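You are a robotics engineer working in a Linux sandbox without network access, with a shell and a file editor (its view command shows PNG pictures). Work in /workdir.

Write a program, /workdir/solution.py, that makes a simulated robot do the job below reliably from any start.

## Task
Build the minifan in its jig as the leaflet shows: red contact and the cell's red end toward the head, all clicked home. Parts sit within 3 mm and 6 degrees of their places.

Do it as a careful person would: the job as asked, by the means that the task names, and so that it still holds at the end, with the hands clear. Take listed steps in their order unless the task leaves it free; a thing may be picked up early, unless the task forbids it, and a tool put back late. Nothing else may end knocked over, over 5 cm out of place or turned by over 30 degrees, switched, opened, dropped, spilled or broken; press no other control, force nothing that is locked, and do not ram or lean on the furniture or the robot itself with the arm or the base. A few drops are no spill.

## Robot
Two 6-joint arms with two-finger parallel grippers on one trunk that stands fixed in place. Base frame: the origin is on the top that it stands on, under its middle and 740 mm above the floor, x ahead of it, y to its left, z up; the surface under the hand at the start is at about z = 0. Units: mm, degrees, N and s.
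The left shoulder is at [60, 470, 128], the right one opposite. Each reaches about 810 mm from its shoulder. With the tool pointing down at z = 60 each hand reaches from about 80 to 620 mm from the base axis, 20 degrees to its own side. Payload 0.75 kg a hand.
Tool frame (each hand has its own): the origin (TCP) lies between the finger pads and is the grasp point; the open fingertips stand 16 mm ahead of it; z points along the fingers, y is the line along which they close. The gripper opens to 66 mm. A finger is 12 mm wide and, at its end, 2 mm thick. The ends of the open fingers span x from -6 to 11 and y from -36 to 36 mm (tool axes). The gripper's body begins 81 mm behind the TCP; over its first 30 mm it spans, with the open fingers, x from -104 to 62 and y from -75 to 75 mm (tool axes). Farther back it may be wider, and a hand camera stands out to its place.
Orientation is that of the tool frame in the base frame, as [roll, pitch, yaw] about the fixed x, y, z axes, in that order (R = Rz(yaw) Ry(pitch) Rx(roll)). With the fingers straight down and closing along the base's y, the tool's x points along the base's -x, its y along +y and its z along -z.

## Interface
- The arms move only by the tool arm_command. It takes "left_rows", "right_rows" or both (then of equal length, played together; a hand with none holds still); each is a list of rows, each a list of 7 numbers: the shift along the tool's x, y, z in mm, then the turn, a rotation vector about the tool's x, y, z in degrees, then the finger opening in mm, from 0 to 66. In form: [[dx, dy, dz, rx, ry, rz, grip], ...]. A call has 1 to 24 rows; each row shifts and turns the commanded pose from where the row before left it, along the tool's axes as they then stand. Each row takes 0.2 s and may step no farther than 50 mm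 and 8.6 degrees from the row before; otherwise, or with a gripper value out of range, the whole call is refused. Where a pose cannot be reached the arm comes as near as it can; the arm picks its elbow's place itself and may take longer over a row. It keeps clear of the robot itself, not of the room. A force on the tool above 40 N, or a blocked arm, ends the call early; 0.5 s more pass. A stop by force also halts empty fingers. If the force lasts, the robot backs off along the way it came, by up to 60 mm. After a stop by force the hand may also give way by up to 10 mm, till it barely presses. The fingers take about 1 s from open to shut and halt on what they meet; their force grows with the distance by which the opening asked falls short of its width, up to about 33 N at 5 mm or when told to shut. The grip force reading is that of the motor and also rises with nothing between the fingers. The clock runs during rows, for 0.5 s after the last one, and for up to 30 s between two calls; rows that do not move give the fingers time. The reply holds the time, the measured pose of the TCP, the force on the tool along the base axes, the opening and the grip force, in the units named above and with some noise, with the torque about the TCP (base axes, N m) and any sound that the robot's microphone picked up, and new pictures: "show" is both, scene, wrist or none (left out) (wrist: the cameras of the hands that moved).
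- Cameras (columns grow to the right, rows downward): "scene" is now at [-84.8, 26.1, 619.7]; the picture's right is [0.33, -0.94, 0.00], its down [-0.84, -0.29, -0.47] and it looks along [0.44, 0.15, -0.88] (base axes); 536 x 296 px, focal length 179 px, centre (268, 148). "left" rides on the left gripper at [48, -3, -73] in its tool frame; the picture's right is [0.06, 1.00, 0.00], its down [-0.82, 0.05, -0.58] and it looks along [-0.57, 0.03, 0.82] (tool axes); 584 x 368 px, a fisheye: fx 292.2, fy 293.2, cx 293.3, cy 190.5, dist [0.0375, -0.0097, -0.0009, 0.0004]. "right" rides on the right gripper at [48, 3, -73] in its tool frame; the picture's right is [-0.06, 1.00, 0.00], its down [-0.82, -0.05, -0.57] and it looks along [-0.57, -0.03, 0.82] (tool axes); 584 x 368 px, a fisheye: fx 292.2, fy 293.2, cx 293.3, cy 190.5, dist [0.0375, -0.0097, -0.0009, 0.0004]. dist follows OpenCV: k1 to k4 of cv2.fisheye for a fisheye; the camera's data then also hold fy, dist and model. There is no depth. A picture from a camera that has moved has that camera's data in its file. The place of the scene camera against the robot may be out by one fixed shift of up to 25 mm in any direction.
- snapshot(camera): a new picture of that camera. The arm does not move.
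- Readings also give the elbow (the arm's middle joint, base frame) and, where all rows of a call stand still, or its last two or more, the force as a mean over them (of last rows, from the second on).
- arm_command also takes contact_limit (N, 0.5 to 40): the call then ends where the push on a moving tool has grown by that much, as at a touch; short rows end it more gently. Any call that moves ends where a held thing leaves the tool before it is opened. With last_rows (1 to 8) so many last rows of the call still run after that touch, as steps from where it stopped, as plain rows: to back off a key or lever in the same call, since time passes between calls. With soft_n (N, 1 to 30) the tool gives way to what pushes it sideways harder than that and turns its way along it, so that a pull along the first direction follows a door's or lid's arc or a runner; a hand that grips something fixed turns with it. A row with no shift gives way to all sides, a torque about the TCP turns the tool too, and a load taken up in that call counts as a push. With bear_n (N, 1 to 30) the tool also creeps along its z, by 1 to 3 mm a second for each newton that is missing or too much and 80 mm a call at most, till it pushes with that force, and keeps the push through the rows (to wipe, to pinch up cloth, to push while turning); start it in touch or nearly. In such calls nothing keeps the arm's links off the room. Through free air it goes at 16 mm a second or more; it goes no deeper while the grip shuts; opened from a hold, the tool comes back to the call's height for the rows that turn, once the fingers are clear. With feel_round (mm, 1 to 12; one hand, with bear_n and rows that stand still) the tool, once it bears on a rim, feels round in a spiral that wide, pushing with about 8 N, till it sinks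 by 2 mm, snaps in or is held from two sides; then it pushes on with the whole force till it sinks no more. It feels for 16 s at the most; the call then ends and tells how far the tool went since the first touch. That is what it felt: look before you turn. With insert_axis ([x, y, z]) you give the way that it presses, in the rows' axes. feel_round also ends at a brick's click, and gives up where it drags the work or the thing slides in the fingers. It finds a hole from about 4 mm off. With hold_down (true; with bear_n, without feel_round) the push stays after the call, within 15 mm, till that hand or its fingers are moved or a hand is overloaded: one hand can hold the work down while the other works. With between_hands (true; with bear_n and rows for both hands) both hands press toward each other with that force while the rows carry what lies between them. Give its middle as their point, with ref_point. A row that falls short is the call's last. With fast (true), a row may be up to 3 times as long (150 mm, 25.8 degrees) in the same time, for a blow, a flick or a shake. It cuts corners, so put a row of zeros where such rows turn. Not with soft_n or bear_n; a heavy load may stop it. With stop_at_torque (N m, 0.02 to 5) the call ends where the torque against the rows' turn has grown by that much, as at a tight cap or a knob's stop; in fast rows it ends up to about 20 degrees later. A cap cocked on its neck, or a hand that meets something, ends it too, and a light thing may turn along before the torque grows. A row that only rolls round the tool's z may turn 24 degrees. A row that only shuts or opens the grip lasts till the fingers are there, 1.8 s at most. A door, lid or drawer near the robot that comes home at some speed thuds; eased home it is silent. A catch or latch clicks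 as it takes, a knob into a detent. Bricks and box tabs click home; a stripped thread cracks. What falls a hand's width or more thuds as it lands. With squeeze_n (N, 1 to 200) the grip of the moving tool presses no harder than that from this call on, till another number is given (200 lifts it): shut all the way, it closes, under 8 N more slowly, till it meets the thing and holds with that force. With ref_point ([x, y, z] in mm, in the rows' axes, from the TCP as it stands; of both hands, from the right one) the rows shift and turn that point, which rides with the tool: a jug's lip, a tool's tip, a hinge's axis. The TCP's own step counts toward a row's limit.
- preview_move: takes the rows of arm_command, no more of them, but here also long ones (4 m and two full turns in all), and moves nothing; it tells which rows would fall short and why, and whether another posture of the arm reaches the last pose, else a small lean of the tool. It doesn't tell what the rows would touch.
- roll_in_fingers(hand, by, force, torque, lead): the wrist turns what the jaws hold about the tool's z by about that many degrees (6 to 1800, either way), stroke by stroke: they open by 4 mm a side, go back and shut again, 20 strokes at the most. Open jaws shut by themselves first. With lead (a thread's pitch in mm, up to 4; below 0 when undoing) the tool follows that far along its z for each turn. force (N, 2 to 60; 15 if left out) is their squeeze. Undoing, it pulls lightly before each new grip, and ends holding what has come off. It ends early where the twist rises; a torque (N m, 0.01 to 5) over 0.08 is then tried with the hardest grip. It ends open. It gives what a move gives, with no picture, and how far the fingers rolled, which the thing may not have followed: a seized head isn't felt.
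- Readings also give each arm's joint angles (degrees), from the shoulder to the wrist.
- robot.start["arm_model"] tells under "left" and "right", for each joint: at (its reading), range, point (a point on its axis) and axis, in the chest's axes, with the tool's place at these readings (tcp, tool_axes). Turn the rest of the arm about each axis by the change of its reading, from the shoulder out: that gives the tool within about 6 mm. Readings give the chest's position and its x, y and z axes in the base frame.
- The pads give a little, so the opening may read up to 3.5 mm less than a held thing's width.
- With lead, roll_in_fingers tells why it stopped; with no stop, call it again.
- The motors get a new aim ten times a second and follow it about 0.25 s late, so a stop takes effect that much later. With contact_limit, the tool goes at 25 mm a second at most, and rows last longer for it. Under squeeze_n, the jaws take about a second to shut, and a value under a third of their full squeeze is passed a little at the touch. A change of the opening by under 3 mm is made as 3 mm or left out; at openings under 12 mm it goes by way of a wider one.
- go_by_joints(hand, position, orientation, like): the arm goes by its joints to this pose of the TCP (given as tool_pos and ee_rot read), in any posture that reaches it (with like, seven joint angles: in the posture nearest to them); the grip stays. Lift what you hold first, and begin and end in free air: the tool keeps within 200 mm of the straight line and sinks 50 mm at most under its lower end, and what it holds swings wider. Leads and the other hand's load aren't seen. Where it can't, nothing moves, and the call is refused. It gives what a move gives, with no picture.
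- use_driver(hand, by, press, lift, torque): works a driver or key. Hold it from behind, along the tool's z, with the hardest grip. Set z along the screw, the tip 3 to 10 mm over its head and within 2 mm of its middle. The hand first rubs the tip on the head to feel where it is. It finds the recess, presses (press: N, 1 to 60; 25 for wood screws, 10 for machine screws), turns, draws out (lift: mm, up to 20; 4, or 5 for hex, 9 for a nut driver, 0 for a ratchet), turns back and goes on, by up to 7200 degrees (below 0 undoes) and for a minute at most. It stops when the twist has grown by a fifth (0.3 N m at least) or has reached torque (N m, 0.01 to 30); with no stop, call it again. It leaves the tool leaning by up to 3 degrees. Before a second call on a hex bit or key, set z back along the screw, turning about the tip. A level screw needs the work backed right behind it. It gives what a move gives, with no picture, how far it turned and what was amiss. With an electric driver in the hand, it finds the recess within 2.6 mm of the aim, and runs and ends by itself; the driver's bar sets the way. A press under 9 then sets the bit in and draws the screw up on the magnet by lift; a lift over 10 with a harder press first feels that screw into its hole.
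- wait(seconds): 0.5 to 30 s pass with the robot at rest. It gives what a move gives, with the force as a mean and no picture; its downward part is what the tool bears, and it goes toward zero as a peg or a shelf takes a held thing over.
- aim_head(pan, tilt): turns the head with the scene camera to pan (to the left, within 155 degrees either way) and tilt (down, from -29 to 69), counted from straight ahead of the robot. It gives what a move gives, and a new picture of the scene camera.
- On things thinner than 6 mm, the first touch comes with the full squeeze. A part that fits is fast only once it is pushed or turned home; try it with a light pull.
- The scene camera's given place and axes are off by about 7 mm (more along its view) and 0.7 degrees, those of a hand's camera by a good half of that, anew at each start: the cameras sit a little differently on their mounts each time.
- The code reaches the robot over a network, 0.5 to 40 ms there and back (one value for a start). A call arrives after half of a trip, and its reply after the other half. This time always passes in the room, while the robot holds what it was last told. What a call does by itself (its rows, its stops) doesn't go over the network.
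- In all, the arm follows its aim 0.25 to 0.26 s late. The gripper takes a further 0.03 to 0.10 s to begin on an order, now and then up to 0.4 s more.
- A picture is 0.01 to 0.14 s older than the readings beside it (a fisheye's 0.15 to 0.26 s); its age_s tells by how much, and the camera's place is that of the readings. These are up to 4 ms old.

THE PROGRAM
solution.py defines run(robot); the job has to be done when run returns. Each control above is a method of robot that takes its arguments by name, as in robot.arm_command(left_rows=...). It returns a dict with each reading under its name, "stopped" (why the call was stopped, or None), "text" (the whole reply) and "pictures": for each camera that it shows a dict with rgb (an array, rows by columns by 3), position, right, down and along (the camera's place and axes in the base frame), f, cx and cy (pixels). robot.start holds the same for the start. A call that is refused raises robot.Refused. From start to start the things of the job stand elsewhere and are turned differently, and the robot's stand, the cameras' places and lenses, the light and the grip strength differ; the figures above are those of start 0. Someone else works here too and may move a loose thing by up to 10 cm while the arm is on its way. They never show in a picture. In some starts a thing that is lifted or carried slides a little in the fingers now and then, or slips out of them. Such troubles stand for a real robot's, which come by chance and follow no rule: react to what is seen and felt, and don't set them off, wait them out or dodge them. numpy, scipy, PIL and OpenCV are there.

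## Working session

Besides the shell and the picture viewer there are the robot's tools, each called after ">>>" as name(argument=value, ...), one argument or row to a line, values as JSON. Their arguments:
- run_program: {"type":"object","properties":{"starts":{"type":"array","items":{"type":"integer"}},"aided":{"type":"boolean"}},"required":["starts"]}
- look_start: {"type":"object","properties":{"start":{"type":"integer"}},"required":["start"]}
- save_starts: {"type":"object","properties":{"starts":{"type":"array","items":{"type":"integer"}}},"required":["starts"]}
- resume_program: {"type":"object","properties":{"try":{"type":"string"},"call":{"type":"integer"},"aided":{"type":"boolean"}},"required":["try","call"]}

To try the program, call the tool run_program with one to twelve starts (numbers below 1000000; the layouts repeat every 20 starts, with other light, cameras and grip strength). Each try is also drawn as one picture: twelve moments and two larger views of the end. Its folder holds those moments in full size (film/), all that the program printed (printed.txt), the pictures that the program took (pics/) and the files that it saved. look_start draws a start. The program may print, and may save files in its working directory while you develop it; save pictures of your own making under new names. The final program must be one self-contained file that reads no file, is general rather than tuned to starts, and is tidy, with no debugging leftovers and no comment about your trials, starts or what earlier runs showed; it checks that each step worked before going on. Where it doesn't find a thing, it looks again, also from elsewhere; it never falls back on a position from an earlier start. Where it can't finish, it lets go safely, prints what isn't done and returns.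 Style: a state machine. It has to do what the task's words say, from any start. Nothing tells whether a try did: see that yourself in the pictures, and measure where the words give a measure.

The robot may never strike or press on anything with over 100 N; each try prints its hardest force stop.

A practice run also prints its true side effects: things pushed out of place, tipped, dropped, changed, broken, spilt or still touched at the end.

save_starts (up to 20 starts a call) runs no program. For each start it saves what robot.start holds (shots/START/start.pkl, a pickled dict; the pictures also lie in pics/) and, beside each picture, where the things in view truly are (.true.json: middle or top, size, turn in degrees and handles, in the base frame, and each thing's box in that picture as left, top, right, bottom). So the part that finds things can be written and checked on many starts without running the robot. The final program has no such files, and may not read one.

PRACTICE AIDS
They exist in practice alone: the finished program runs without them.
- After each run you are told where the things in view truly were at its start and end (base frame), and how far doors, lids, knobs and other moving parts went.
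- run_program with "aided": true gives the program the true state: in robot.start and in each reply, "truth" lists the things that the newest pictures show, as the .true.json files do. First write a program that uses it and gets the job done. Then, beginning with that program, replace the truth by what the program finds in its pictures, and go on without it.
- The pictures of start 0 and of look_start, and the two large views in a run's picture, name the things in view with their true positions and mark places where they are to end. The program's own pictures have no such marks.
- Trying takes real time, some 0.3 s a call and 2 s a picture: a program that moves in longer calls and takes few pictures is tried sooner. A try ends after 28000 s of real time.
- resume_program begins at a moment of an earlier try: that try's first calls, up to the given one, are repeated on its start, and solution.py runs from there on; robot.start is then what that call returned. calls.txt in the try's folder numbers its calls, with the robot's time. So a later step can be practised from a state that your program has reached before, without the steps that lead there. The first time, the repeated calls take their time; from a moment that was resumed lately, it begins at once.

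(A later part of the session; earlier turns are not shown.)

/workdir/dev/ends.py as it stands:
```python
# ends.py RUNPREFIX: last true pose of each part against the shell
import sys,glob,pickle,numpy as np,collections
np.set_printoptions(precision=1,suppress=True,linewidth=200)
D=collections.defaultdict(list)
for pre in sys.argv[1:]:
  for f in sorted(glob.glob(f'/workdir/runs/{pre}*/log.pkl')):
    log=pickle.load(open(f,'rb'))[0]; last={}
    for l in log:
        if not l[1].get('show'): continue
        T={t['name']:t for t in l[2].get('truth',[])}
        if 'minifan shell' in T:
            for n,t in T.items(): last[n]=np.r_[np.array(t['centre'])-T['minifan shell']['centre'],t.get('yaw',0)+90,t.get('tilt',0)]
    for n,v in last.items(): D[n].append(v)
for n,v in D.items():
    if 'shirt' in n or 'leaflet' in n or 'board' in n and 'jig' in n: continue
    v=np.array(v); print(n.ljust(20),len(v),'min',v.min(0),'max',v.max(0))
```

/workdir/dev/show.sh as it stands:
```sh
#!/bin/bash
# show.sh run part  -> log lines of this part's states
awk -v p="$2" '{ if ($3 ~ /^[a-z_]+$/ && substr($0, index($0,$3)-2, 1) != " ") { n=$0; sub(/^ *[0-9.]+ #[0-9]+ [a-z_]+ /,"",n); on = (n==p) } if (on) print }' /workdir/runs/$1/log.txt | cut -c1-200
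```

>>> run_program(
  starts=[131,132,133,134,135,136,137,138,139,166,182,184],
  aided=true,
)

```text
start 131: the program ran to its end; ended at 713 s after 576 calls; force stops 0; side effects: none; picture: runs/026_start131/film.png
truly, at the start (base frame, mm): small motor middle [360.0, 195.0, 34.0], turned -90.0 degrees; circuit board middle [275.0, 195.0, 29.0], turned -90.0 degrees; red contact plate middle [330.0, -50.0, 30.0], turned -90.0 degrees; black contact plate middle [330.0, -130.0, 30.0], turned -90.0 degrees; battery cell middle [445.0, -230.0, 30.0], turned -90.0 degrees; strap eye middle [310.0, -220.0, 28.0], turned -90.0 degrees; motor clamp middle [350.0, 275.0, 29.0], turned -90.0 degrees; fan rotor middle [463.0, 228.0, 29.0], turned -90.0 degrees; fan grille middle [453.0, 365.0, 40.0], turned -90.0 degrees; grille centre cap middle [335.0, 360.0, 27.0], turned -90.0 degrees; push button middle [270.0, 275.0, 27.0], turned -90.0 degrees; switch cover middle [470.0, -45.0, 31.0], turned -90.0 degrees; battery lid middle [447.0, -137.0, 31.0], turned -90.0 degrees; minifan shell middle [384.0, 75.0, 29.0], turned -90.0 degrees; minifan jig board middle [375.0, 75.0, 14.0], turned -90.0 degrees; minifan leaflet middle [640.0, 75.0, 133.0], turned -90.0 degrees
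truly, at the end (base frame, mm): circuit board middle [379.0, 75.0, 34.0], turned -90.0 degrees; red contact plate middle [357.0, 75.0, 32.0], turned -90.0 degrees; black contact plate middle [287.0, 76.0, 32.0], turned -90.0 degrees; battery cell middle [322.0, 76.0, 33.0], turned -89.0 degrees; strap eye middle [267.0, 76.0, 30.0], turned -90.0 degrees; motor clamp middle [447.0, 75.0, 31.0], turned -91.0 degrees; fan rotor middle [447.0, 73.0, 48.0], turned -90.0 degrees; fan grille middle [447.0, 75.0, 50.0], turned -90.0 degrees; grille centre cap middle [447.0, 75.0, 65.0], turned -90.0 degrees; push button middle [379.0, 75.0, 43.0], turned -91.0 degrees; switch cover middle [379.0, 75.0, 35.0], turned -90.0 degrees; battery lid middle [316.0, 75.0, 35.0], turned -90.0 degrees; folded yellow t-shirt middle [315.0, -472.0, 31.0], turned -89.0 degrees; folded yellow t-shirt middle [325.0, -468.0, 10.0], turned -91.0 degrees; minifan shell middle [384.0, 75.0, 29.0], turned -90.0 degrees; minifan jig board middle [375.0, 75.0, 14.0], turned -90.0 degrees
Setback: the grille is not between the fingers.
The minifan is built.

start 132: the program ran to its end; ended at 754 s after 613 calls; force stops 0; side effects: none; picture: runs/026_start132/film.png
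truly, at the start (base frame, mm): small motor middle [360.0, 195.0, 34.0], turned -90.0 degrees; circuit board middle [275.0, 195.0, 29.0], turned -90.0 degrees; red contact plate middle [330.0, -50.0, 30.0], turned -90.0 degrees; black contact plate middle [330.0, -130.0, 30.0], turned -90.0 degrees; battery cell middle [445.0, -230.0, 30.0], turned -90.0 degrees; strap eye middle [310.0, -220.0, 28.0], turned -90.0 degrees; motor clamp middle [350.0, 275.0, 29.0], turned -90.0 degrees; fan rotor middle [463.0, 228.0, 29.0], turned -90.0 degrees; fan grille middle [453.0, 365.0, 40.0], turned -90.0 degrees; grille centre cap middle [335.0, 360.0, 27.0], turned -90.0 degrees; push button middle [270.0, 275.0, 27.0], turned -90.0 degrees; switch cover middle [470.0, -45.0, 31.0], turned -90.0 degrees; battery lid middle [447.0, -137.0, 31.0], turned -90.0 degrees; minifan shell middle [384.0, 75.0, 29.0], turned -90.0 degrees; minifan jig board middle [375.0, 75.0, 14.0], turned -90.0 degrees; minifan leaflet middle [640.0, 75.0, 133.0], turned -90.0 degrees
truly, at the end (base frame, mm): circuit board middle [379.0, 76.0, 34.0], turned -90.0 degrees; red contact plate middle [358.0, 76.0, 32.0], turned -90.0 degrees; black contact plate middle [287.0, 76.0, 32.0], turned -90.0 degrees; battery cell middle [323.0, 76.0, 32.0], turned -90.0 degrees; strap eye middle [267.0, 76.0, 30.0], turned -90.0 degrees; motor clamp middle [447.0, 75.0, 31.0], turned -90.0 degrees; fan rotor middle [448.0, 73.0, 48.0], turned -90.0 degrees; fan grille middle [447.0, 75.0, 50.0], turned -90.0 degrees; grille centre cap middle [447.0, 75.0, 65.0], turned -90.0 degrees; push button middle [379.0, 76.0, 43.0], turned -90.0 degrees; switch cover middle [379.0, 75.0, 35.0], turned -91.0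 degrees; battery lid middle [316.0, 76.0, 35.0], turned -90.0 degrees; folded yellow t-shirt middle [315.0, -472.0, 31.0], turned -89.0 degrees; folded yellow t-shirt middle [325.0, -468.0, 10.0], turned -91.0 degrees; minifan shell middle [384.0, 75.0, 29.0], turned -90.0 degrees; minifan jig board middle [375.0, 75.0, 14.0], turned -90.0 degrees
Setback: the cell lies otherwise than it seemed.
Setback: the battery lid does not go in.
The minifan is built.

start 133: the program ran to its end; ended at 662 s after 606 calls; force stops 0; side effects: none; picture: runs/026_start133/film.png
truly, at the start (base frame, mm): small motor middle [360.0, 195.0, 34.0], turned -90.0 degrees; circuit board middle [275.0, 195.0, 29.0], turned -90.0 degrees; red contact plate middle [330.0, -50.0, 30.0], turned -90.0 degrees; black contact plate middle [330.0, -130.0, 30.0], turned -90.0 degrees; battery cell middle [445.0, -230.0, 30.0], turned -90.0 degrees; strap eye middle [310.0, -220.0, 28.0], turned -90.0 degrees; motor clamp middle [350.0, 275.0, 29.0], turned -90.0 degrees; fan rotor middle [463.0, 228.0, 29.0], turned -90.0 degrees; fan grille middle [453.0, 365.0, 40.0], turned -90.0 degrees; grille centre cap middle [335.0, 360.0, 27.0], turned -90.0 degrees; push button middle [270.0, 275.0, 27.0], turned -90.0 degrees; switch cover middle [470.0, -45.0, 31.0], turned -90.0 degrees; battery lid middle [447.0, -137.0, 31.0], turned -90.0 degrees; minifan shell middle [384.0, 75.0, 29.0], turned -90.0 degrees; minifan jig board middle [375.0, 75.0, 14.0], turned -90.0 degrees; minifan leaflet middle [640.0, 75.0, 133.0], turned -90.0 degrees
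truly, at the end (base frame, mm): circuit board middle [378.0, 75.0, 34.0], turned -88.0 degrees; red contact plate middle [357.0, 75.0, 32.0], turned -90.0 degrees; black contact plate middle [286.0, 75.0, 32.0], turned -90.0 degrees; strap eye middle [266.0, 74.0, 30.0], turned -90.0 degrees; motor clamp middle [446.0, 75.0, 31.0], turned -90.0 degrees; fan rotor middle [447.0, 73.0, 48.0], turned -90.0 degrees; fan grille middle [446.0, 75.0, 50.0], turned -90.0 degrees; grille centre cap middle [446.0, 75.0, 65.0], turned -90.0 degrees; push button middle [378.0, 75.0, 43.0], turned -91.0 degrees; switch cover middle [378.0, 75.0, 35.0], turned -90.0 degrees; battery lid middle [315.0, 75.0, 35.0], turned -90.0 degrees; folded yellow t-shirt middle [315.0, -472.0, 31.0], turned -89.0 degrees; folded yellow t-shirt middle [325.0, -468.0, 10.0], turned -91.0 degrees; minifan shell middle [383.0, 75.0, 29.0], turned -90.0 degrees; minifan jig board middle [375.0, 75.0, 14.0], turned -90.0 degrees; yellow t-shirt middle [610.0, -466.0, 28.0], its own corners (two of the hem, then the upper outer ends) [[547.0, -448.0, 2.0], [576.0, -535.0, 2.0], [606.0, -562.0, 1.0], [566.0, -383.0, 1.0]], the middle of its top edge [710.0, -487.0, 2.0], 20% lying open
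Setback: the circuit board does not go in.
Setback: the black contact does not go in.
Setback: the black contact does not go in.
The minifan is built.

start 134: the program ran to its end; ended at 677 s after 535 calls; force stops 0; side effects: none; picture: runs/026_start134/film.png
truly, at the start (base frame, mm): small motor middle [360.0, 195.0, 34.0], turned -90.0 degrees; circuit board middle [275.0, 195.0, 29.0], turned -90.0 degrees; red contact plate middle [330.0, -50.0, 30.0], turned -90.0 degrees; black contact plate middle [330.0, -130.0, 30.0], turned -90.0 degrees; battery cell middle [445.0, -230.0, 30.0], turned -90.0 degrees; strap eye middle [310.0, -220.0, 28.0], turned -90.0 degrees; motor clamp middle [350.0, 275.0, 29.0], turned -90.0 degrees; fan rotor middle [463.0, 228.0, 29.0], turned -90.0 degrees; fan grille middle [453.0, 365.0, 40.0], turned -90.0 degrees; grille centre cap middle [335.0, 360.0, 27.0], turned -90.0 degrees; push button middle [270.0, 275.0, 27.0], turned -90.0 degrees; switch cover middle [470.0, -45.0, 31.0], turned -90.0 degrees; battery lid middle [447.0, -137.0, 31.0], turned -90.0 degrees; minifan shell middle [384.0, 75.0, 29.0], turned -90.0 degrees; minifan jig board middle [375.0, 75.0, 14.0], turned -90.0 degrees; minifan leaflet middle [640.0, 75.0, 133.0], turned -90.0 degrees
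truly, at the end (base frame, mm): circuit board middle [379.0, 75.0, 34.0], turned -91.0 degrees; red contact plate middle [358.0, 76.0, 32.0], turned -90.0 degrees; black contact plate middle [287.0, 75.0, 32.0], turned -90.0 degrees; battery cell middle [323.0, 75.0, 32.0], turned -90.0 degrees; strap eye middle [267.0, 76.0, 30.0], turned -90.0 degrees; motor clamp middle [447.0, 75.0, 31.0], turned -107.0 degrees; fan rotor middle [447.0, 73.0, 48.0], turned -90.0 degrees; fan grille middle [447.0, 75.0, 50.0], turned -90.0 degrees; grille centre cap middle [447.0, 75.0, 65.0], turned -90.0 degrees; push button middle [379.0, 75.0, 43.0], turned -90.0 degrees; switch cover middle [379.0, 75.0, 35.0], turned -91.0 degrees; battery lid middle [316.0, 75.0, 35.0], turned -90.0 degrees; folded yellow t-shirt middle [315.0, -472.0, 31.0], turned -89.0 degrees; folded yellow t-shirt middle [325.0, -468.0, 10.0], turned -91.0 degrees; minifan shell middle [384.0, 75.0, 29.0], turned -90.0 degrees; minifan jig board middle [375.0, 75.0, 14.0], turned -90.0 degrees
Setback: the motor lies otherwise than it seemed.
The minifan is built.

start 135: the program ran to its end; ended at 657 s after 540 calls; force stops 0; side effects: none; picture: runs/026_start135/film.png
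truly, at the start (base frame, mm): small motor middle [360.0, 195.0, 34.0], turned -90.0 degrees; circuit board middle [275.0, 195.0, 29.0], turned -90.0 degrees; red contact plate middle [330.0, -50.0, 30.0], turned -90.0 degrees; black contact plate middle [330.0, -130.0, 30.0], turned -90.0 degrees; battery cell middle [445.0, -230.0, 30.0], turned -90.0 degrees; strap eye middle [310.0, -220.0, 28.0], turned -90.0 degrees; motor clamp middle [350.0, 275.0, 29.0], turned -90.0 degrees; fan rotor middle [463.0, 228.0, 29.0], turned -90.0 degrees; fan grille middle [453.0, 365.0, 40.0], turned -90.0 degrees; grille centre cap middle [335.0, 360.0, 27.0], turned -90.0 degrees; push button middle [270.0, 275.0, 27.0], turned -90.0 degrees; switch cover middle [470.0, -45.0, 31.0], turned -90.0 degrees; battery lid middle [447.0, -137.0, 31.0], turned -90.0 degrees; minifan shell middle [384.0, 75.0, 29.0], turned -90.0 degrees; minifan jig board middle [375.0, 75.0, 14.0], turned -90.0 degrees; minifan leaflet middle [640.0, 75.0, 133.0], turned -90.0 degrees
truly, at the end (base frame, mm): circuit board middle [379.0, 75.0, 34.0], turned -90.0 degrees; red contact plate middle [357.0, 75.0, 32.0], turned -90.0 degrees; black contact plate middle [287.0, 75.0, 32.0], turned -90.0 degrees; battery cell middle [322.0, 74.0, 33.0], turned -90.0 degrees; strap eye middle [267.0, 74.0, 30.0], turned -90.0 degrees; motor clamp middle [447.0, 75.0, 31.0], turned -89.0 degrees; fan rotor middle [447.0, 73.0, 48.0], turned -90.0 degrees; fan grille middle [447.0, 75.0, 50.0], turned -90.0 degrees; grille centre cap middle [447.0, 75.0, 65.0], turned -89.0 degrees; push button middle [379.0, 75.0, 43.0], turned -90.0 degrees; switch cover middle [379.0, 75.0, 35.0], turned -90.0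 degrees; battery lid middle [316.0, 75.0, 35.0], turned -90.0 degrees; folded yellow t-shirt middle [315.0, -472.0, 31.0], turned -89.0 degrees; folded yellow t-shirt middle [325.0, -468.0, 10.0], turned -91.0 degrees; minifan shell middle [384.0, 75.0, 29.0], turned -90.0 degrees; minifan jig board middle [375.0, 75.0, 14.0], turned -90.0 degrees
Setback: the cell lies otherwise than it seemed.
The minifan is built.

start 136: the program ran to its end; ended at 624 s after 516 calls; force stops 0; side effects: none; picture: runs/026_start136/film.png
truly, at the start (base frame, mm): small motor middle [360.0, 195.0, 34.0], turned -90.0 degrees; circuit board middle [275.0, 195.0, 29.0], turned -90.0 degrees; red contact plate middle [330.0, -50.0, 30.0], turned -90.0 degrees; black contact plate middle [330.0, -130.0, 30.0], turned -90.0 degrees; battery cell middle [445.0, -230.0, 30.0], turned -90.0 degrees; strap eye middle [310.0, -220.0, 28.0], turned -90.0 degrees; motor clamp middle [350.0, 275.0, 29.0], turned -90.0 degrees; fan rotor middle [463.0, 228.0, 29.0], turned -90.0 degrees; fan grille middle [453.0, 365.0, 40.0], turned -90.0 degrees; grille centre cap middle [335.0, 360.0, 27.0], turned -90.0 degrees; push button middle [270.0, 275.0, 27.0], turned -90.0 degrees; switch cover middle [470.0, -45.0, 31.0], turned -90.0 degrees; battery lid middle [447.0, -137.0, 31.0], turned -90.0 degrees; minifan shell middle [384.0, 75.0, 29.0], turned -90.0 degrees; minifan jig board middle [375.0, 75.0, 14.0], turned -90.0 degrees; minifan leaflet middle [640.0, 75.0, 133.0], turned -90.0 degrees
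truly, at the end (base frame, mm): circuit board middle [379.0, 75.0, 34.0], turned -90.0 degrees; red contact plate middle [357.0, 75.0, 32.0], turned -90.0 degrees; black contact plate middle [287.0, 75.0, 32.0], turned -90.0 degrees; battery cell middle [322.0, 75.0, 33.0], turned -90.0 degrees; strap eye middle [266.0, 75.0, 30.0], turned -90.0 degrees; motor clamp middle [447.0, 75.0, 31.0], turned -90.0 degrees; fan rotor middle [447.0, 73.0, 48.0], turned -90.0 degrees; fan grille middle [447.0, 75.0, 50.0], turned -90.0 degrees; grille centre cap middle [447.0, 75.0, 65.0], turned -90.0 degrees; push button middle [379.0, 75.0, 43.0], turned -90.0 degrees; switch cover middle [379.0, 75.0, 35.0], turned -90.0 degrees; battery lid middle [316.0, 75.0, 35.0], turned -90.0 degrees; folded yellow t-shirt middle [315.0, -472.0, 31.0], turned -89.0 degrees; folded yellow t-shirt middle [325.0, -468.0, 10.0], turned -91.0 degrees; minifan shell middle [384.0, 75.0, 29.0], turned -90.0 degrees; minifan jig board middle [375.0, 75.0, 14.0], turned -90.0 degrees
The minifan is built.

start 137: the program ran to its end; ended at 668 s after 528 calls; force stops 0; side effects: none; picture: runs/026_start137/film.png
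truly, at the start (base frame, mm): small motor middle [360.0, 195.0, 34.0], turned -90.0 degrees; circuit board middle [275.0, 195.0, 29.0], turned -90.0 degrees; red contact plate middle [330.0, -50.0, 30.0], turned -90.0 degrees; black contact plate middle [330.0, -130.0, 30.0], turned -90.0 degrees; battery cell middle [445.0, -230.0, 30.0], turned -90.0 degrees; strap eye middle [310.0, -220.0, 28.0], turned -90.0 degrees; motor clamp middle [350.0, 275.0, 29.0], turned -90.0 degrees; fan rotor middle [463.0, 228.0, 29.0], turned -90.0 degrees; fan grille middle [453.0, 365.0, 40.0], turned -90.0 degrees; grille centre cap middle [335.0, 360.0, 27.0], turned -90.0 degrees; push button middle [270.0, 275.0, 27.0], turned -90.0 degrees; switch cover middle [470.0, -45.0, 31.0], turned -90.0 degrees; battery lid middle [447.0, -137.0, 31.0], turned -90.0 degrees; minifan shell middle [384.0, 75.0, 29.0], turned -90.0 degrees; minifan jig board middle [375.0, 75.0, 14.0], turned -90.0 degrees; minifan leaflet middle [640.0, 75.0, 133.0], turned -90.0 degrees
truly, at the end (base frame, mm): circuit board middle [379.0, 75.0, 34.0], turned -91.0 degrees; red contact plate middle [358.0, 75.0, 32.0], turned -90.0 degrees; black contact plate middle [287.0, 75.0, 32.0], turned -90.0 degrees; battery cell middle [323.0, 74.0, 33.0], turned -90.0 degrees; strap eye middle [267.0, 75.0, 30.0], turned -91.0 degrees; motor clamp middle [447.0, 75.0, 31.0], turned -91.0 degrees; fan rotor middle [447.0, 73.0, 48.0], turned -90.0 degrees; fan grille middle [447.0, 75.0, 50.0], turned -90.0 degrees; grille centre cap middle [447.0, 75.0, 65.0], turned -90.0 degrees; push button middle [379.0, 75.0, 43.0], turned -91.0 degrees; switch cover middle [379.0, 75.0, 35.0], turned -90.0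 degrees; battery lid middle [316.0, 75.0, 35.0], turned -90.0 degrees; folded yellow t-shirt middle [315.0, -472.0, 31.0], turned -89.0 degrees; folded yellow t-shirt middle [325.0, -468.0, 10.0], turned -91.0 degrees; minifan shell middle [384.0, 75.0, 29.0], turned -90.0 degrees; minifan jig board middle [375.0, 75.0, 14.0], turned -90.0 degrees
Setback: the rotor is not where it was.
The minifan is built.

start 138: the program ran to its end; ended at 725 s after 598 calls; force stops 0; side effects: none; picture: runs/026_start138/film.png
truly, at the start (base frame, mm): small motor middle [360.0, 195.0, 34.0], turned -90.0 degrees; circuit board middle [275.0, 195.0, 29.0], turned -90.0 degrees; red contact plate middle [330.0, -50.0, 30.0], turned -90.0 degrees; black contact plate middle [330.0, -130.0, 30.0], turned -90.0 degrees; battery cell middle [445.0, -230.0, 30.0], turned -90.0 degrees; strap eye middle [310.0, -220.0, 28.0], turned -90.0 degrees; motor clamp middle [350.0, 275.0, 29.0], turned -90.0 degrees; fan rotor middle [463.0, 228.0, 29.0], turned -90.0 degrees; fan grille middle [453.0, 365.0, 40.0], turned -90.0 degrees; grille centre cap middle [335.0, 360.0, 27.0], turned -90.0 degrees; push button middle [270.0, 275.0, 27.0], turned -90.0 degrees; switch cover middle [470.0, -45.0, 31.0], turned -90.0 degrees; battery lid middle [447.0, -137.0, 31.0], turned -90.0 degrees; minifan shell middle [384.0, 75.0, 29.0], turned -90.0 degrees; minifan jig board middle [375.0, 75.0, 14.0], turned -90.0 degrees; minifan leaflet middle [640.0, 75.0, 133.0], turned -90.0 degrees
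truly, at the end (base frame, mm): circuit board middle [378.0, 75.0, 34.0], turned -89.0 degrees; red contact plate middle [357.0, 75.0, 32.0], turned -90.0 degrees; black contact plate middle [286.0, 75.0, 32.0], turned -90.0 degrees; battery cell middle [322.0, 74.0, 33.0], turned -90.0 degrees; strap eye middle [266.0, 75.0, 30.0], turned -90.0 degrees; motor clamp middle [446.0, 75.0, 31.0], turned -90.0 degrees; fan rotor middle [447.0, 72.0, 48.0], turned -89.0 degrees; fan grille middle [446.0, 75.0, 50.0], turned -89.0 degrees; grille centre cap middle [446.0, 75.0, 65.0], turned -89.0 degrees; push button middle [378.0, 75.0, 43.0], turned -90.0 degrees; switch cover middle [378.0, 75.0, 35.0], turned -90.0 degrees; battery lid middle [315.0, 75.0, 35.0], turned -90.0 degrees; folded yellow t-shirt middle [315.0, -472.0, 31.0], turned -89.0 degrees; folded yellow t-shirt middle [325.0, -468.0, 10.0], turned -91.0 degrees; minifan shell middle [383.0, 75.0, 29.0], turned -90.0 degrees; minifan jig board middle [375.0, 75.0, 14.0], turned -90.0 degrees
Setback: the red contact does not go in.
Setback: the red contact does not go in.
Setback: the cell seems to be out of reach.
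The minifan is built.

start 139: the program ran to its end; ended at 722 s after 615 calls; force stops 0; side effects: none; picture: runs/026_start139/film.png
truly, at the start (base frame, mm): small motor middle [360.0, 195.0, 34.0], turned -90.0 degrees; circuit board middle [275.0, 195.0, 29.0], turned -90.0 degrees; red contact plate middle [330.0, -50.0, 30.0], turned -90.0 degrees; black contact plate middle [330.0, -130.0, 30.0], turned -90.0 degrees; battery cell middle [445.0, -230.0, 30.0], turned -90.0 degrees; strap eye middle [310.0, -220.0, 28.0], turned -90.0 degrees; motor clamp middle [350.0, 275.0, 29.0], turned -90.0 degrees; fan rotor middle [463.0, 228.0, 29.0], turned -90.0 degrees; fan grille middle [453.0, 365.0, 40.0], turned -90.0 degrees; grille centre cap middle [335.0, 360.0, 27.0], turned -90.0 degrees; push button middle [270.0, 275.0, 27.0], turned -90.0 degrees; switch cover middle [470.0, -45.0, 31.0], turned -90.0 degrees; battery lid middle [447.0, -137.0, 31.0], turned -90.0 degrees; minifan shell middle [384.0, 75.0, 29.0], turned -90.0 degrees; minifan jig board middle [375.0, 75.0, 14.0], turned -90.0 degrees; minifan leaflet middle [640.0, 75.0, 133.0], turned -90.0 degrees
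truly, at the end (base frame, mm): red contact plate middle [357.0, 75.0, 32.0], turned -90.0 degrees; black contact plate middle [286.0, 75.0, 32.0], turned -90.0 degrees; battery cell middle [321.0, 74.0, 32.0], turned -90.0 degrees; strap eye middle [266.0, 74.0, 30.0], turned -90.0 degrees; motor clamp middle [446.0, 75.0, 31.0], turned -90.0 degrees; fan rotor middle [446.0, 73.0, 48.0], turned -90.0 degrees; fan grille middle [446.0, 75.0, 50.0], turned -89.0 degrees; grille centre cap middle [446.0, 75.0, 65.0], turned -90.0 degrees; push button middle [378.0, 75.0, 43.0], turned -91.0 degrees; switch cover middle [378.0, 75.0, 35.0], turned -90.0 degrees; battery lid middle [315.0, 75.0, 35.0], turned -90.0 degrees; folded yellow t-shirt middle [315.0, -472.0, 31.0], turned -89.0 degrees; folded yellow t-shirt middle [325.0, -468.0, 10.0], turned -91.0 degrees; minifan shell middle [383.0, 75.0, 29.0], turned -90.0 degrees; minifan jig board middle [375.0, 75.0, 14.0], turned -90.0 degrees; yellow t-shirt middle [610.0, -466.0, 28.0], its own corners (two of the hem, then the upper outer ends) [[547.0, -448.0, 2.0], [576.0, -535.0, 2.0], [606.0, -562.0, 1.0], [566.0, -384.0, 1.0]], the middle of its top edge [710.0, -487.0, 2.0], 20% lying open
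Setback: the circuit board does not go in.
Setback: the cell lies otherwise than it seemed.
The minifan is built.

start 166: the program ran to its end; ended at 607 s after 572 calls; force stops 0; side effects: none; picture: runs/026_start166/film.png
truly, at the start (base frame, mm): small motor middle [360.0, 145.0, 34.0], turned -90.0 degrees; circuit board middle [275.0, 145.0, 29.0], turned -90.0 degrees; red contact plate middle [330.0, -100.0, 30.0], turned -90.0 degrees; black contact plate middle [330.0, -180.0, 30.0], turned -90.0 degrees; battery cell middle [445.0, -280.0, 30.0], turned -90.0 degrees; strap eye middle [310.0, -270.0, 28.0], turned -90.0 degrees; motor clamp middle [350.0, 225.0, 29.0], turned -90.0 degrees; fan rotor middle [463.0, 178.0, 29.0], turned -90.0 degrees; fan grille middle [453.0, 315.0, 40.0], turned -90.0 degrees; grille centre cap middle [335.0, 310.0, 27.0], turned -90.0 degrees; push button middle [270.0, 225.0, 27.0], turned -90.0 degrees; switch cover middle [470.0, -95.0, 31.0], turned -90.0 degrees; battery lid middle [447.0, -187.0, 31.0], turned -90.0 degrees; minifan shell middle [384.0, 25.0, 29.0], turned -90.0 degrees; minifan jig board middle [375.0, 25.0, 14.0], turned -90.0 degrees; minifan leaflet middle [640.0, 25.0, 133.0], turned -90.0 degrees
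truly, at the end (base frame, mm): circuit board middle [379.0, 24.0, 34.0], turned -89.0 degrees; red contact plate middle [357.0, 25.0, 32.0], turned -90.0 degrees; black contact plate middle [287.0, 25.0, 32.0], turned -90.0 degrees; battery cell middle [322.0, 24.0, 33.0], turned -90.0 degrees; strap eye middle [267.0, 25.0, 30.0], turned -90.0 degrees; motor clamp middle [447.0, 25.0, 31.0], turned -90.0 degrees; fan rotor middle [447.0, 23.0, 48.0], turned -90.0 degrees; fan grille middle [447.0, 25.0, 50.0], turned -90.0 degrees; grille centre cap middle [447.0, 25.0, 65.0], turned -90.0 degrees; push button middle [379.0, 24.0, 43.0], turned -89.0 degrees; switch cover middle [379.0, 25.0, 35.0], turned -90.0 degrees; battery lid middle [316.0, 25.0, 35.0], turned -90.0 degrees; folded yellow t-shirt middle [315.0, -522.0, 31.0], turned -89.0 degrees; folded yellow t-shirt middle [325.0, -518.0, 10.0], turned -91.0 degrees
Setback: a contact leans.
Setback: a contact leans.
The minifan is built.

start 182: the program ran to its end; ended at 613 s after 517 calls; force stops 0; side effects: none; picture: runs/026_start182/film.png
truly, at the start (base frame, mm): small motor middle [360.0, 145.0, 34.0], turned -90.0 degrees; circuit board middle [275.0, 145.0, 29.0], turned -90.0 degrees; red contact plate middle [330.0, -100.0, 30.0], turned -90.0 degrees; black contact plate middle [330.0, -180.0, 30.0], turned -90.0 degrees; battery cell middle [445.0, -280.0, 30.0], turned -90.0 degrees; strap eye middle [310.0, -270.0, 28.0], turned -90.0 degrees; motor clamp middle [350.0, 225.0, 29.0], turned -90.0 degrees; fan rotor middle [463.0, 178.0, 29.0], turned -90.0 degrees; fan grille middle [453.0, 315.0, 40.0], turned -90.0 degrees; grille centre cap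 middle [335.0, 310.0, 27.0], turned -90.0 degrees; push button middle [270.0, 225.0, 27.0], turned -90.0 degrees; switch cover middle [470.0, -95.0, 31.0], turned -90.0 degrees; battery lid middle [447.0, -187.0, 31.0], turned -90.0 degrees; minifan shell middle [384.0, 25.0, 29.0], turned -90.0 degrees; minifan jig board middle [375.0, 25.0, 14.0], turned -90.0 degrees; minifan leaflet middle [640.0, 25.0, 133.0], turned -90.0 degrees
truly, at the end (base frame, mm): circuit board middle [378.0, 25.0, 34.0], turned -90.0 degrees; red contact plate middle [357.0, 25.0, 32.0], turned -90.0 degrees; black contact plate middle [287.0, 26.0, 32.0], turned -90.0 degrees; strap eye middle [267.0, 26.0, 30.0], turned -90.0 degrees; motor clamp middle [447.0, 25.0, 31.0], turned -90.0 degrees; fan rotor middle [447.0, 23.0, 48.0], turned -91.0 degrees; fan grille middle [447.0, 25.0, 50.0], turned -90.0 degrees; grille centre cap middle [447.0, 25.0, 65.0], turned -90.0 degrees; push button middle [378.0, 25.0, 43.0], turned -90.0 degrees; switch cover middle [379.0, 25.0, 35.0], turned -90.0 degrees; battery lid middle [316.0, 25.0, 35.0], turned -90.0 degrees; folded yellow t-shirt middle [315.0, -522.0, 31.0], turned -89.0 degrees; folded yellow t-shirt middle [325.0, -518.0, 10.0], turned -91.0 degrees
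Setback: the rotor is not where it was.
Setback: the circuit board does not go in.
The minifan is built.

start 184: the program ran to its end; ended at 602 s after 519 calls; force stops 0; side effects: none; picture: runs/026_start184/film.png
truly, at the start (base frame, mm): small motor middle [360.0, 145.0, 34.0], turned -90.0 degrees; circuit board middle [275.0, 145.0, 29.0], turned -90.0 degrees; red contact plate middle [330.0, -100.0, 30.0], turned -90.0 degrees; black contact plate middle [330.0, -180.0, 30.0], turned -90.0 degrees; battery cell middle [445.0, -280.0, 30.0], turned -90.0 degrees; strap eye middle [310.0, -270.0, 28.0], turned -90.0 degrees; motor clamp middle [350.0, 225.0, 29.0], turned -90.0 degrees; fan rotor middle [463.0, 178.0, 29.0], turned -90.0 degrees; fan grille middle [453.0, 315.0, 40.0], turned -90.0 degrees; grille centre cap middle [335.0, 310.0, 27.0], turned -90.0 degrees; push button middle [270.0, 225.0, 27.0], turned -90.0 degrees; switch cover middle [470.0, -95.0, 31.0], turned -90.0 degrees; battery lid middle [447.0, -187.0, 31.0], turned -90.0 degrees; minifan shell middle [384.0, 25.0, 29.0], turned -90.0 degrees; minifan jig board middle [375.0, 25.0, 14.0], turned -90.0 degrees; minifan leaflet middle [640.0, 25.0, 133.0], turned -90.0 degrees
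truly, at the end (base frame, mm): circuit board middle [379.0, 25.0, 34.0], turned -89.0 degrees; red contact plate middle [357.0, 25.0, 32.0], turned -90.0 degrees; battery cell middle [322.0, 25.0, 32.0], turned -90.0 degrees; strap eye middle [266.0, 24.0, 30.0], turned -90.0 degrees; motor clamp middle [447.0, 25.0, 31.0], turned -91.0 degrees; fan rotor middle [447.0, 23.0, 48.0], turned -90.0 degrees; fan grille middle [447.0, 25.0, 50.0], turned -89.0 degrees; grille centre cap middle [447.0, 25.0, 65.0], turned -89.0 degrees; push button middle [379.0, 25.0, 43.0], turned -97.0 degrees; switch cover middle [379.0, 25.0, 35.0], turned -90.0 degrees; battery lid middle [316.0, 25.0, 35.0], turned -90.0 degrees; folded yellow t-shirt middle [315.0, -522.0, 31.0], turned -89.0 degrees; folded yellow t-shirt middle [325.0, -518.0, 10.0], turned -91.0 degrees
Setback: the button is not between the fingers.
The minifan is built.
```

```bash
cd /workdir; python3 dev/ends.py 026; grep splay runs/026_*/log.txt; dev/show.sh 026_start166 cell | cut -c1-170 | tail -120
```

```text
small motor          12 min [62.  0.  7. -2.  0.] max [64.  1.  7. 10.  0.]
circuit board        12 min [-6. -1.  5. -1.  0.] max [-5.  1.  5.  2.  0.]
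red contact plate    12 min [-27.   0.   3.   0.   0.] max [-26.   1.   3.   0.   0.]
black contact plate  12 min [-97.  -1.   3.   0.   0.] max [-97.   1.   3.   0.   0.]
battery cell         12 min [-62.  -1.   3.   0.   0.] max [-61.   1.   4.   1.   9.]
strap eye            12 min [-118.   -1.    1.   -1.    1.] max [-117.    1.    1.    0.    1.]
motor clamp          12 min [ 63.   0.   2. -17.   0.] max [63.  0.  2.  1.  0.]
fan rotor            12 min [63. -3. 19. -1.  0.] max [64. -2. 19.  1.  0.]
fan grille           12 min [63.  0. 21.  0.  0.] max [63.  0. 21.  1.  0.]
grille centre cap    12 min [63.  0. 36.  0.  0.] max [63.  0. 36.  1.  0.]
push button          12 min [-6. -1. 14. -7.  0.] max [-5.  1. 14.  1.  0.]
switch cover         12 min [-5.  0.  6. -1.  0.] max [-5.  0.  6.  0.  0.]
battery lid          12 min [-68.   0.   6.   0.   0.] max [-68.   1.   6.   0.   0.]
minifan shell        12 min [0. 0. 0. 0. 0.] max [0. 0. 0. 0. 0.]
runs/026_start131/log.txt: 626.3 #510    splay 1.20 TRUE [0, 0]
runs/026_start132/log.txt: 634.6 #509    splay 1.53 TRUE [0, 0]
runs/026_start133/log.txt: 577.2 #526    splay 1.39 TRUE [0, 0]
runs/026_start134/log.txt: 587.1 #466    splay 1.55 TRUE [0, 0]
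runs/026_start135/log.txt: 558.2 #460    splay 1.79 TRUE [0, 0]
runs/026_start136/log.txt: 524.9 #436    splay 1.37 TRUE [0, 0]
runs/026_start137/log.txt: 563.7 #440    splay 1.55 TRUE [0, 0]
runs/026_start138/log.txt: 623.5 #512    splay 1.47 TRUE [0, 0]
runs/026_start139/log.txt: 615.4 #521    splay 1.18 TRUE [0, 0]
runs/026_start166/log.txt: 455.8 #410    splay 2.21 TRUE [0, 0]
runs/026_start166/log.txt: 488.1 #449    splay 2.14 TRUE [0, 0]
runs/026_start166/log.txt: 523.2 #492    splay 1.62 TRUE [0, 0]
runs/026_start182/log.txt: 536.5 #450    splay 1.49 TRUE [0, 0]
runs/026_start184/log.txt: 505.0 #425    splay 1.08 TRUE [0, 0]
 437.4 #387 align cell
 438.1 #388    see jig 0.81/610 dhand [ 0.26 -0.11  0.44 -0.13  0.07 -0.16] cell 0.89/211 d [ 0.35  0.05 -0.01 -0.01 -0.28 -0.29] at [-122.33   -0.73   32.93   -0.34   -0
 438.1 #388       slid? 0.88/212 [ 1.28 -0.    2.74 -0.   -4.99 -0.27] 0.51
 439.2 #389    settle True 1 [-2.22  0.73 -6.43  0.34  0.66  0.76] -> [-0.57  0.4   1.52  0.29  0.16  0.22]
 439.9 #390    see jig 0.78/706 dhand [-0.2  -0.36  0.15 -0.09 -0.04  0.02] cell 0.72/148 d [-0.2  -0.21 -0.08  0.01 -0.22  0.01] at [-124.54   -0.8    24.45   -0.46   -0
 439.9 #390       slid? 0.75/162 [ 0.51 -0.04  1.81 -0.01 -3.44 -0.17] 0.71
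 441.0 #391    settle True 1 [-0.01  0.8  -1.95  0.46  0.42  0.11] -> [-0.09  0.19 -1.38  0.14  0.14  0.16]
 441.0 #391 lower cell
 441.7 #392       bear 3.0 0 0.0 off [-0.12 -0.31 18.15 -0.22 -0.13 -0.06] F [0.7 0.1 1.7]
 442.4 #393       bear 3.0 0 0.0 off [-0.04  0.04 15.53 -0.12 -0.14 -0.03] F [ 0.  -0.3  1. ]
 443.2 #394       bear 3.0 0 0.0 off [ 0.05 -0.04 13.01 -0.11 -0.14  0.09] F [0.6 0.8 1. ]
 444.0 #395       bear 3.0 0 0.0 off [ 0.29  0.44  9.37 -0.19 -0.03  0.08] F [-0.6  0.6  1.6]
 444.7 #396       bear 3.0 0 0.0 off [ 0.08  0.35  6.55 -0.18 -0.03  0.2 ] F [ 0.  -0.9  1.9]
 445.4 #397       bear 3.0 0 0.0 off [-0.44 -0.21  3.43 -0.07 -0.03  0.23] F [0.2 0.1 2.3]
 446.1 #398       bear 2.4 0 0.0 off [-0.46 -0.54  1.32 -0.16 -0.02  0.23] F [-0.4  0.2  0.7]
 446.1 #398 rock cell
 446.9 #399       bear 0.3 0 2.0 off [ 1.24  1.68  1.49  0.44 -0.07 -0.08] F [-1.2 -1.6  0.4]
 447.7 #400       bear 0.5 0 -2.0 off [ 0.1  -0.83 -0.63 -0.03  0.06 -0.35] F [ 4.3  8.5 -0.7]
 448.4 #401       bear -1.6 0 -4.0 off [-1.73 -1.39 -0.65 -0.22  0.18 -0.18] F [ 5.8 10.7 -1.1]
 449.1 #402       bear -0.6 0 0.0 off [ 0.38  1.01  0.71  0.33 -0.46  0.23] F [-0.2  1.6 -0.8]
 449.9 #403       bear 0.7 0 0.0 off [ 0.53  0.62  0.94  0.35 -0.06  0.42] F [-3.2 -6.  -1.2]
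 449.9 #403 press cell
 450.6 #404       bear 0.5 2 0.0 off [ 0.5  -1.07 -0.77 -0.02  0.07 -0.04] F [-3.6 -6.2  0.5]
 451.4 #405       bear 0.5 4 0.0 off [ 0.73 -0.63 -1.06  0.08 -0.04 -0.12] F [ 0.1  0.9 10.7]
 452.1 #406       bear 0.5 6 0.0 off [ 0.73 -0.63 -1.16  0.08 -0.04 -0.12] F [-1.3 -1.1 10. ]
 452.8 #407 release cell
 455.1 #409    move right [-122.35   -0.24   30.51] miss [-0.73 -0.15 -0.22 -0.01  0.12  0.06] q [  65.   42.   57.   -8.   77. -108.]
 455.1 #409 verify cell
 455.8 #410    see jig 0.79/906 dhand [-0.46  0.24 -0.09 -0.09  0.01  0.03] cell 0.68/142 d [ 0.74 -0.03  1.06 -0.09 -0.61 -0.69] at [-123.73   -0.05    3.66   -0.09   -0
 455.8 #410    splay 2.21 TRUE [0, 0]
 455.8 #410 pick cell
 457.0 #411    move right [-124.55    0.     28.98] miss [-1.1   1.53  3.03  0.09 -0.13 -0.14] q [  65.   42.   58.   -8.   76. -108.]
 457.7 #412    settle True 1 [-1.06  1.54  3.04  0.09 -0.13 -0.14] -> [-1.03  1.3   1.31  0.    0.08 -0.15]
 458.4 #413    see jig 0.79/950 dhand [ 0.24 -0.04  0.03 -0.07 -0.03  0.06] cell 0.62/144 d [ 0.31 -0.19  0.01 -0.    0.   -1.01] at [-124.24   -0.19    2.61   -0.      0
 459.6 #414    move right [-124.24   -0.19   11.61] miss [-1.56  0.09 -2.39  0.1   0.21  0.17] q [  65.   43.   58.   -9.   74. -106.]
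 459.6 #414    settle True 0 [-1.61  0.13 -2.41  0.1   0.21  0.17] -> [-1.61  0.13 -2.41  0.1   0.21  0.17]
 460.3 #415    see jig 0.75/956 dhand [ 0.22 -0.01  0.21  0.03 -0.03 -0.05] cell 0.63/172 d [-0.06 -0.09  0.02 -0.    0.    0.29] at [-124.3    -0.28    2.63   -0.      0
 461.2 #416    settle True 1 [-1.09  0.05 -3.31  0.06  0.24  0.41] -> [ 0.03 -0.09  0.27 -0.07 -0.06  0.08]
 463.5 #418    move right [-124.33   -0.28   21.66] miss [-0.04 -0.34  3.35  0.26 -0.22  0.39] q [  65.   43.   58.   -8.   76. -107.]
 463.5 #418 carry cell
 464.4 #419    move right [-124.35   -0.05   67.5 ] miss [ 0.44  0.26  1.75 -0.02  0.01 -0.14] q [  66.   41.   52.   -8.   83. -108.]
 465.3 #420    move right [-124.58   -0.     40.53] miss [ 1.29 -0.74 -3.73 -0.2  -0.01 -0.01] q [  66.   41.   56.   -8.   79. -108.]
 465.3 #420 align cell
 466.1 #421    see jig 0.80/584 dhand [-0.2   0.08  0.24 -0.08  0.12 -0.09] cell 0.90/188 d [ 0.64  0.09 -0.19 -0.01 -0.37  0.16] at [-125.07    0.83   36.38    0.01   -0
 466.1 #421       slid? 0.89/194 [ 1.13  0.02  0.24 -0.01 -3.42  0.23] 0.60
 468.7 #424    settle True 3 [ 0.52 -0.83 -9.88 -0.01  0.23 -0.06] -> [ 0.46  0.03  0.22  0.25 -0.08 -0.15]
 469.4 #425    see jig 0.76/671 dhand [-0.05  0.06  0.2  -0.05 -0.03 -0.04] cell 0.74/148 d [ 0.05 -0.1  -0.12  0.01 -0.29 -0.11] at [-124.88   -0.28   25.55   -0.28   -0
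 469.4 #425       slid? 0.75/157 [ 0.73 -0.11  1.4   0.   -3.91 -0.  ] 0.70
 470.5 #426    settle True 1 [ 0.33  0.28 -3.05  0.28  0.23 -0.01] -> [ 0.26  0.44  0.23  0.06 -0.05  0.05]
 470.5 #426 lower cell
 471.2 #427       bear 3.0 0 0.0 off [ 0.23  0.31 17.05  0.05  0.04  0.08] F [0.1 0.2 1.1]
 471.9 #428       bear 3.0 0 0.0 off [ 0.23  0.46 14.43 -0.04  0.05  0.07] F [0.4 0.7 1. ]
 472.6 #429       bear 3.0 0 0.0 off [ 0.22  0.85 11.81 -0.04  0.04  0.08] F [0.4 0.3 1.1]
 473.4 #430       bear 3.0 0 0.0 off [0.31 0.48 8.8  0.07 0.04 0.22] F [-0.2  0.2  0.2]
 474.1 #431       bear 3.0 0 0.0 off [ 0.34  0.1   6.71 -0.03 -0.06 -0.09] F [-0.2  0.3  0.8]
 474.8 #432       bear 3.0 0 0.0 off [ 0.64  0.35  4.1  -0.12 -0.05 -0.2 ] F [1.1 0.4 1.5]
 475.5 #433       bear 3.0 0 0.0 off [ 0.73  0.14  1.18 -0.12 -0.05 -0.18] F [0.3 0.8 1.6]
 475.5 #433 rock cell
 476.2 #434       bear 0.2 0 2.0 off [ 0.69  0.19 -0.04 -0.21  0.05 -0.2 ] F [-2.2 -4.1  2.1]
 477.0 #435       bear -1.0 0 4.0 off [ 1.12  1.77  0.31  0.01  0.23 -0.27] F [-6.1 -7.9  1.2]
 477.8 #436       bear -0.7 0 6.0 off [ 1.12  1.76  0.31  0.01  0.23 -0.37] F [ -6.7 -10.8   2.1]
 478.5 #437       bear -0.7 0 8.0 off [ 1.19  1.88  0.3  -0.18  0.35 -0.41] F [ -9.5 -14.7   1.8]
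 479.2 #438       bear -0.7 0 -2.0 off [ 1.16  0.13  0.13 -0.69  0.19  0.01] F [3.6 7.1 0.4]
 479.9 #439       bear -0.9 0 -4.0 off [-1.16 -0.96  0.02 -1.06  0.31 -0.25] F [ 2.6  5.8 -1.6]
 480.6 #440       bear -1.0 0 -6.0 off [-1.43 -0.79  0.22 -0.57  0.18 -0.36] F [4.5 9.3 0.2]
 481.3 #441       bear 0.2 0 0.0 off [ 0.    0.42  0.12 -0.09  0.04 -0.27] F [3.1 7.5 0.5]
 482.1 #442       bear 0.1 0 0.0 off [ 0.4   0.01  0.22 -0.09  0.04 -0.27] F [ 1.7  6.6 -0.5]
 482.1 #442 press cell
 482.9 #443       bear 0.5 2 0.0 off [ 0.54  0.36 -0.27 -0.   -0.07 -0.15] F [-1.4  0.5  8.3]
 483.7 #444       bear 0.5 4 0.0 off [ 0.57  0.44 -0.26  0.19 -0.18 -0.11] F [ 0.7  2.2 12.7]
 484.4 #445       bear 0.5 6 0.0 off [ 0.57  0.44 -0.26  0.19 -0.18 -0.11] F [ 0.5 -0.3  8.9]
 485.1 #446 release cell
 487.4 #448    move right [-123.78    0.34   31.62] miss [-0.23 -1.07  2.78  0.08 -0.08  0.08] q [  65.   43.   56.   -8.   77. -108.]
 487.4 #448 verify cell
 488.1 #449    see jig 0.80/937 dhand [ 0.03 -0.19  0.15 -0.07  0.01  0.12] cell 0.66/138 d [ 0.69  0.62  1.04 -0.47 -0.45 -0.71] at [-123.8     0.55    3.64   -0.47   -0
 488.1 #449    splay 2.14 TRUE [0, 0]
 488.1 #449 pick cell
 489.2 #450    move right [-124.55    0.     28.98] miss [-1.82 -0.1   0.14  0.01 -0.03 -0.  ] q [  65.   42.   57.   -8.   76. -108.]
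 489.2 #450    settle True 0 [-1.81 -0.09  0.14  0.01 -0.03 -0.  ] -> [-1.81 -0.09  0.14  0.01 -0.03 -0.  ]
 489.9 #451    see jig 0.79/945 dhand [ 0.07 -0.08 -0.11 -0.06  0.02  0.02] cell 0.59/136 d [ 0.43  0.59  0.02  0.    0.01 -0.97] at [-124.13    0.59    2.62    0.      0
 491.1 #452    move right [-124.12    0.59   11.62] miss [-1.28  0.21 -0.9  -0.2   0.1   0.22] q [  65.   43.   59.   -8.   74. -106.]
 491.1 #452    settle True 0 [-1.31  0.18 -0.91 -0.2   0.1   0.22] -> [-1.31  0.18 -0.91 -0.2   0.1   0.22]
 491.8 #453    see jig 0.75/933 dhand [-0.08  0.07  0.02  0.07 -0.06 -0.06] cell 0.58/155 d [ 0.01 -0.1  -0.01 -0.   -0.01  0.02] at [-124.12    0.49    2.62   -0.     -0
 492.8 #454    settle True 1 [-0.81  0.31 -1.03 -0.27  0.15  0.3 ] -> [-0.71  0.46  0.87 -0.07  0.13  0.23]
 495.0 #456    move right [-123.3     0.41   20.16] miss [ 0.43  0.97  3.02  0.19 -0.02 -0.04] q [  66.   43.   59.   -8.   75. -107.]
 495.0 #456 carry cell
 495.9 #457    move right [-123.74   -0.62   67.5 ] miss [ 0.43 -0.72  0.52 -0.07  0.32  0.04] q [  66.   41.   52.   -9.   82. -108.]
 496.8 #458    move right [-123.73    0.     39.04] miss [ 1.17 -0.52 -1.7  -0.27 -0.22 -0.27] q [  66.   41.   56.   -8.   78. -108.]
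 496.8 #458 align cell
 497.5 #459    see jig 0.81/618 dhand [-0.11 -0.15  0.15 -0.08  0.06 -0.13] cell 0.88/189 d [ 0.19  0.08 -0.19 -0.01 -0.45  0.22] at [-124.86    0.37   34.73    0.18   -0
 497.5 #459       slid? 0.85/187 [ 0.73  0.04  0.37 -0.01 -3.97  0.24] 0.58
 498.6 #460    settle True 1 [ 0.31 -0.37 -8.23 -0.18  0.17 -0.36] -> [ 0.3  -0.07 -1.09 -0.02 -0.04 -0.16]
 499.3 #461    see jig 0.75/651 dhand [ 0.03  0.29  0.23 -0.03  0.02 -0.03] cell 0.75/161 d [ 0.05 -0.01 -0.18  0.   -0.39 -0.21] at [-124.73    0.35   27.34   -0.01   -0
 499.3 #461       slid? 0.76/173 [ 0.78 -0.01  1.34 -0.01 -4.16 -0.08] 0.65
 507.0 #471    settle True 10 [ 0.18 -0.35 -4.84  0.01  0.33  0.07] -> [-0.04 -0.77 -0.23 -0.24  0.17 -0.31]
 507.0 #471 lower cell
 507.8 #472       bear 3.0 0 0.0 off [-0.4   1.18 18.01  0.35 -0.08  0.13] F [0.8 0.2 0.7]
 508.5 #473       bear 3.0 0 0.0 off [-1.08 -0.09 14.27 -0.02  0.15  0.08] F [-1.9 -2.2  0. ]
 509.2 #474       bear 3.0 0 0.0 off [-0.36  0.42 11.88  0.08  0.04 -0.19] F [-0.5 -0.5  0.9]
 509.9 #475       bear 3.0 0 0.0 off [-0.23 -0.37  9.2  -0.12 -0.05 -0.21] F [0.3 0.3 1.1]
 510.7 #476       bear 3.0 0 0.0 off [-0.29 -0.22  5.08 -0.21  0.06 -0.22] F [-0.3  1.5  1.8]
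 511.5 #477       bear 3.0 0 0.0 off [-1.21 -0.04  1.63 -0.18  0.36 -0.21] F [-0.9 -1.7  1. ]
 511.5 #477 rock cell
 512.2 #478       bear 0.6 0 2.0 off [-0.79 -0.03  0.24 -0.19  0.26 -0.  ] F [-2.7 -4.7  0.9]
 513.0 #479       bear -0.8 0 4.0 off [ 1.13  1.8   1.67  0.08 -0.06 -0.06] F [-3.2 -3.3  1.8]
 513.7 #480       bear 0.7 0 6.0 off [ 1.13  1.92  1.67  0.18 -0.07 -0.14] F [ -6.1 -10.1   1.5]
 514.4 #481       bear 0.7 0 8.0 off [ 1.2   2.08  1.65  0.09  0.03 -0.26] F [ -8.  -11.7   0.9]
 515.1 #482       bear 0.7 0 -2.0 off [ 0.36 -0.79  0.15 -0.69  0.2   0.11] F [ 4.   7.5 -0.6]
 515.9 #483       bear -0.9 0 -4.0 off [-1.51 -0.81  0.32 -0.57  0.39 -0.37] F [ 4.9  7.9 -0.5]
 516.7 #484       bear 0.3 0 0.0 off [-0.85 -0.13  0.23 -0.19  0.16  0.  ] F [ 3.9  8.7 -1. ]
 517.4 #485       bear 0.2 0 0.0 off [-0.85 -0.23  0.33 -0.19  0.16  0.  ] F [ 2.8  6.  -0.6]
 517.4 #485 press cell
 518.1 #486       bear 0.5 2 0.0 off [-0.58 -0.19 -0.24 -0.11 -0.05  0.13] F [ 1.1  4.2 10.9]
 518.8 #487       bear 0.5 4 0.0 off [-0.55 -0.12 -0.33  0.08 -0.16  0.17] F [ 0.9  2.5 12.2]
 519.5 #488       bear 0.5 6 0.0 off [-0.55 -0.12 -0.33  0.08 -0.16  0.17] F [ 1.3  3.4 11.7]
 520.3 #489 release cell
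 522.5 #491    move right [-126.03    0.3    30.59] miss [-0.13 -0.17  0.05  0.19 -0.09  0.11] q [  66.   42.   57.   -8.   77. -108.]
 522.5 #491 verify cell
 523.2 #492    see jig 0.82/983 dhand [ 0.51 -0.12 -0.08 -0.11 -0.01  0.06] cell 0.72/169 d [-0.37 -0.39  1.26 -0.13 -1.36 -0.52] at [-124.75   -0.41    3.87   -0.13   -1
 523.2 #492    splay 1.62 TRUE [0, 0]
```

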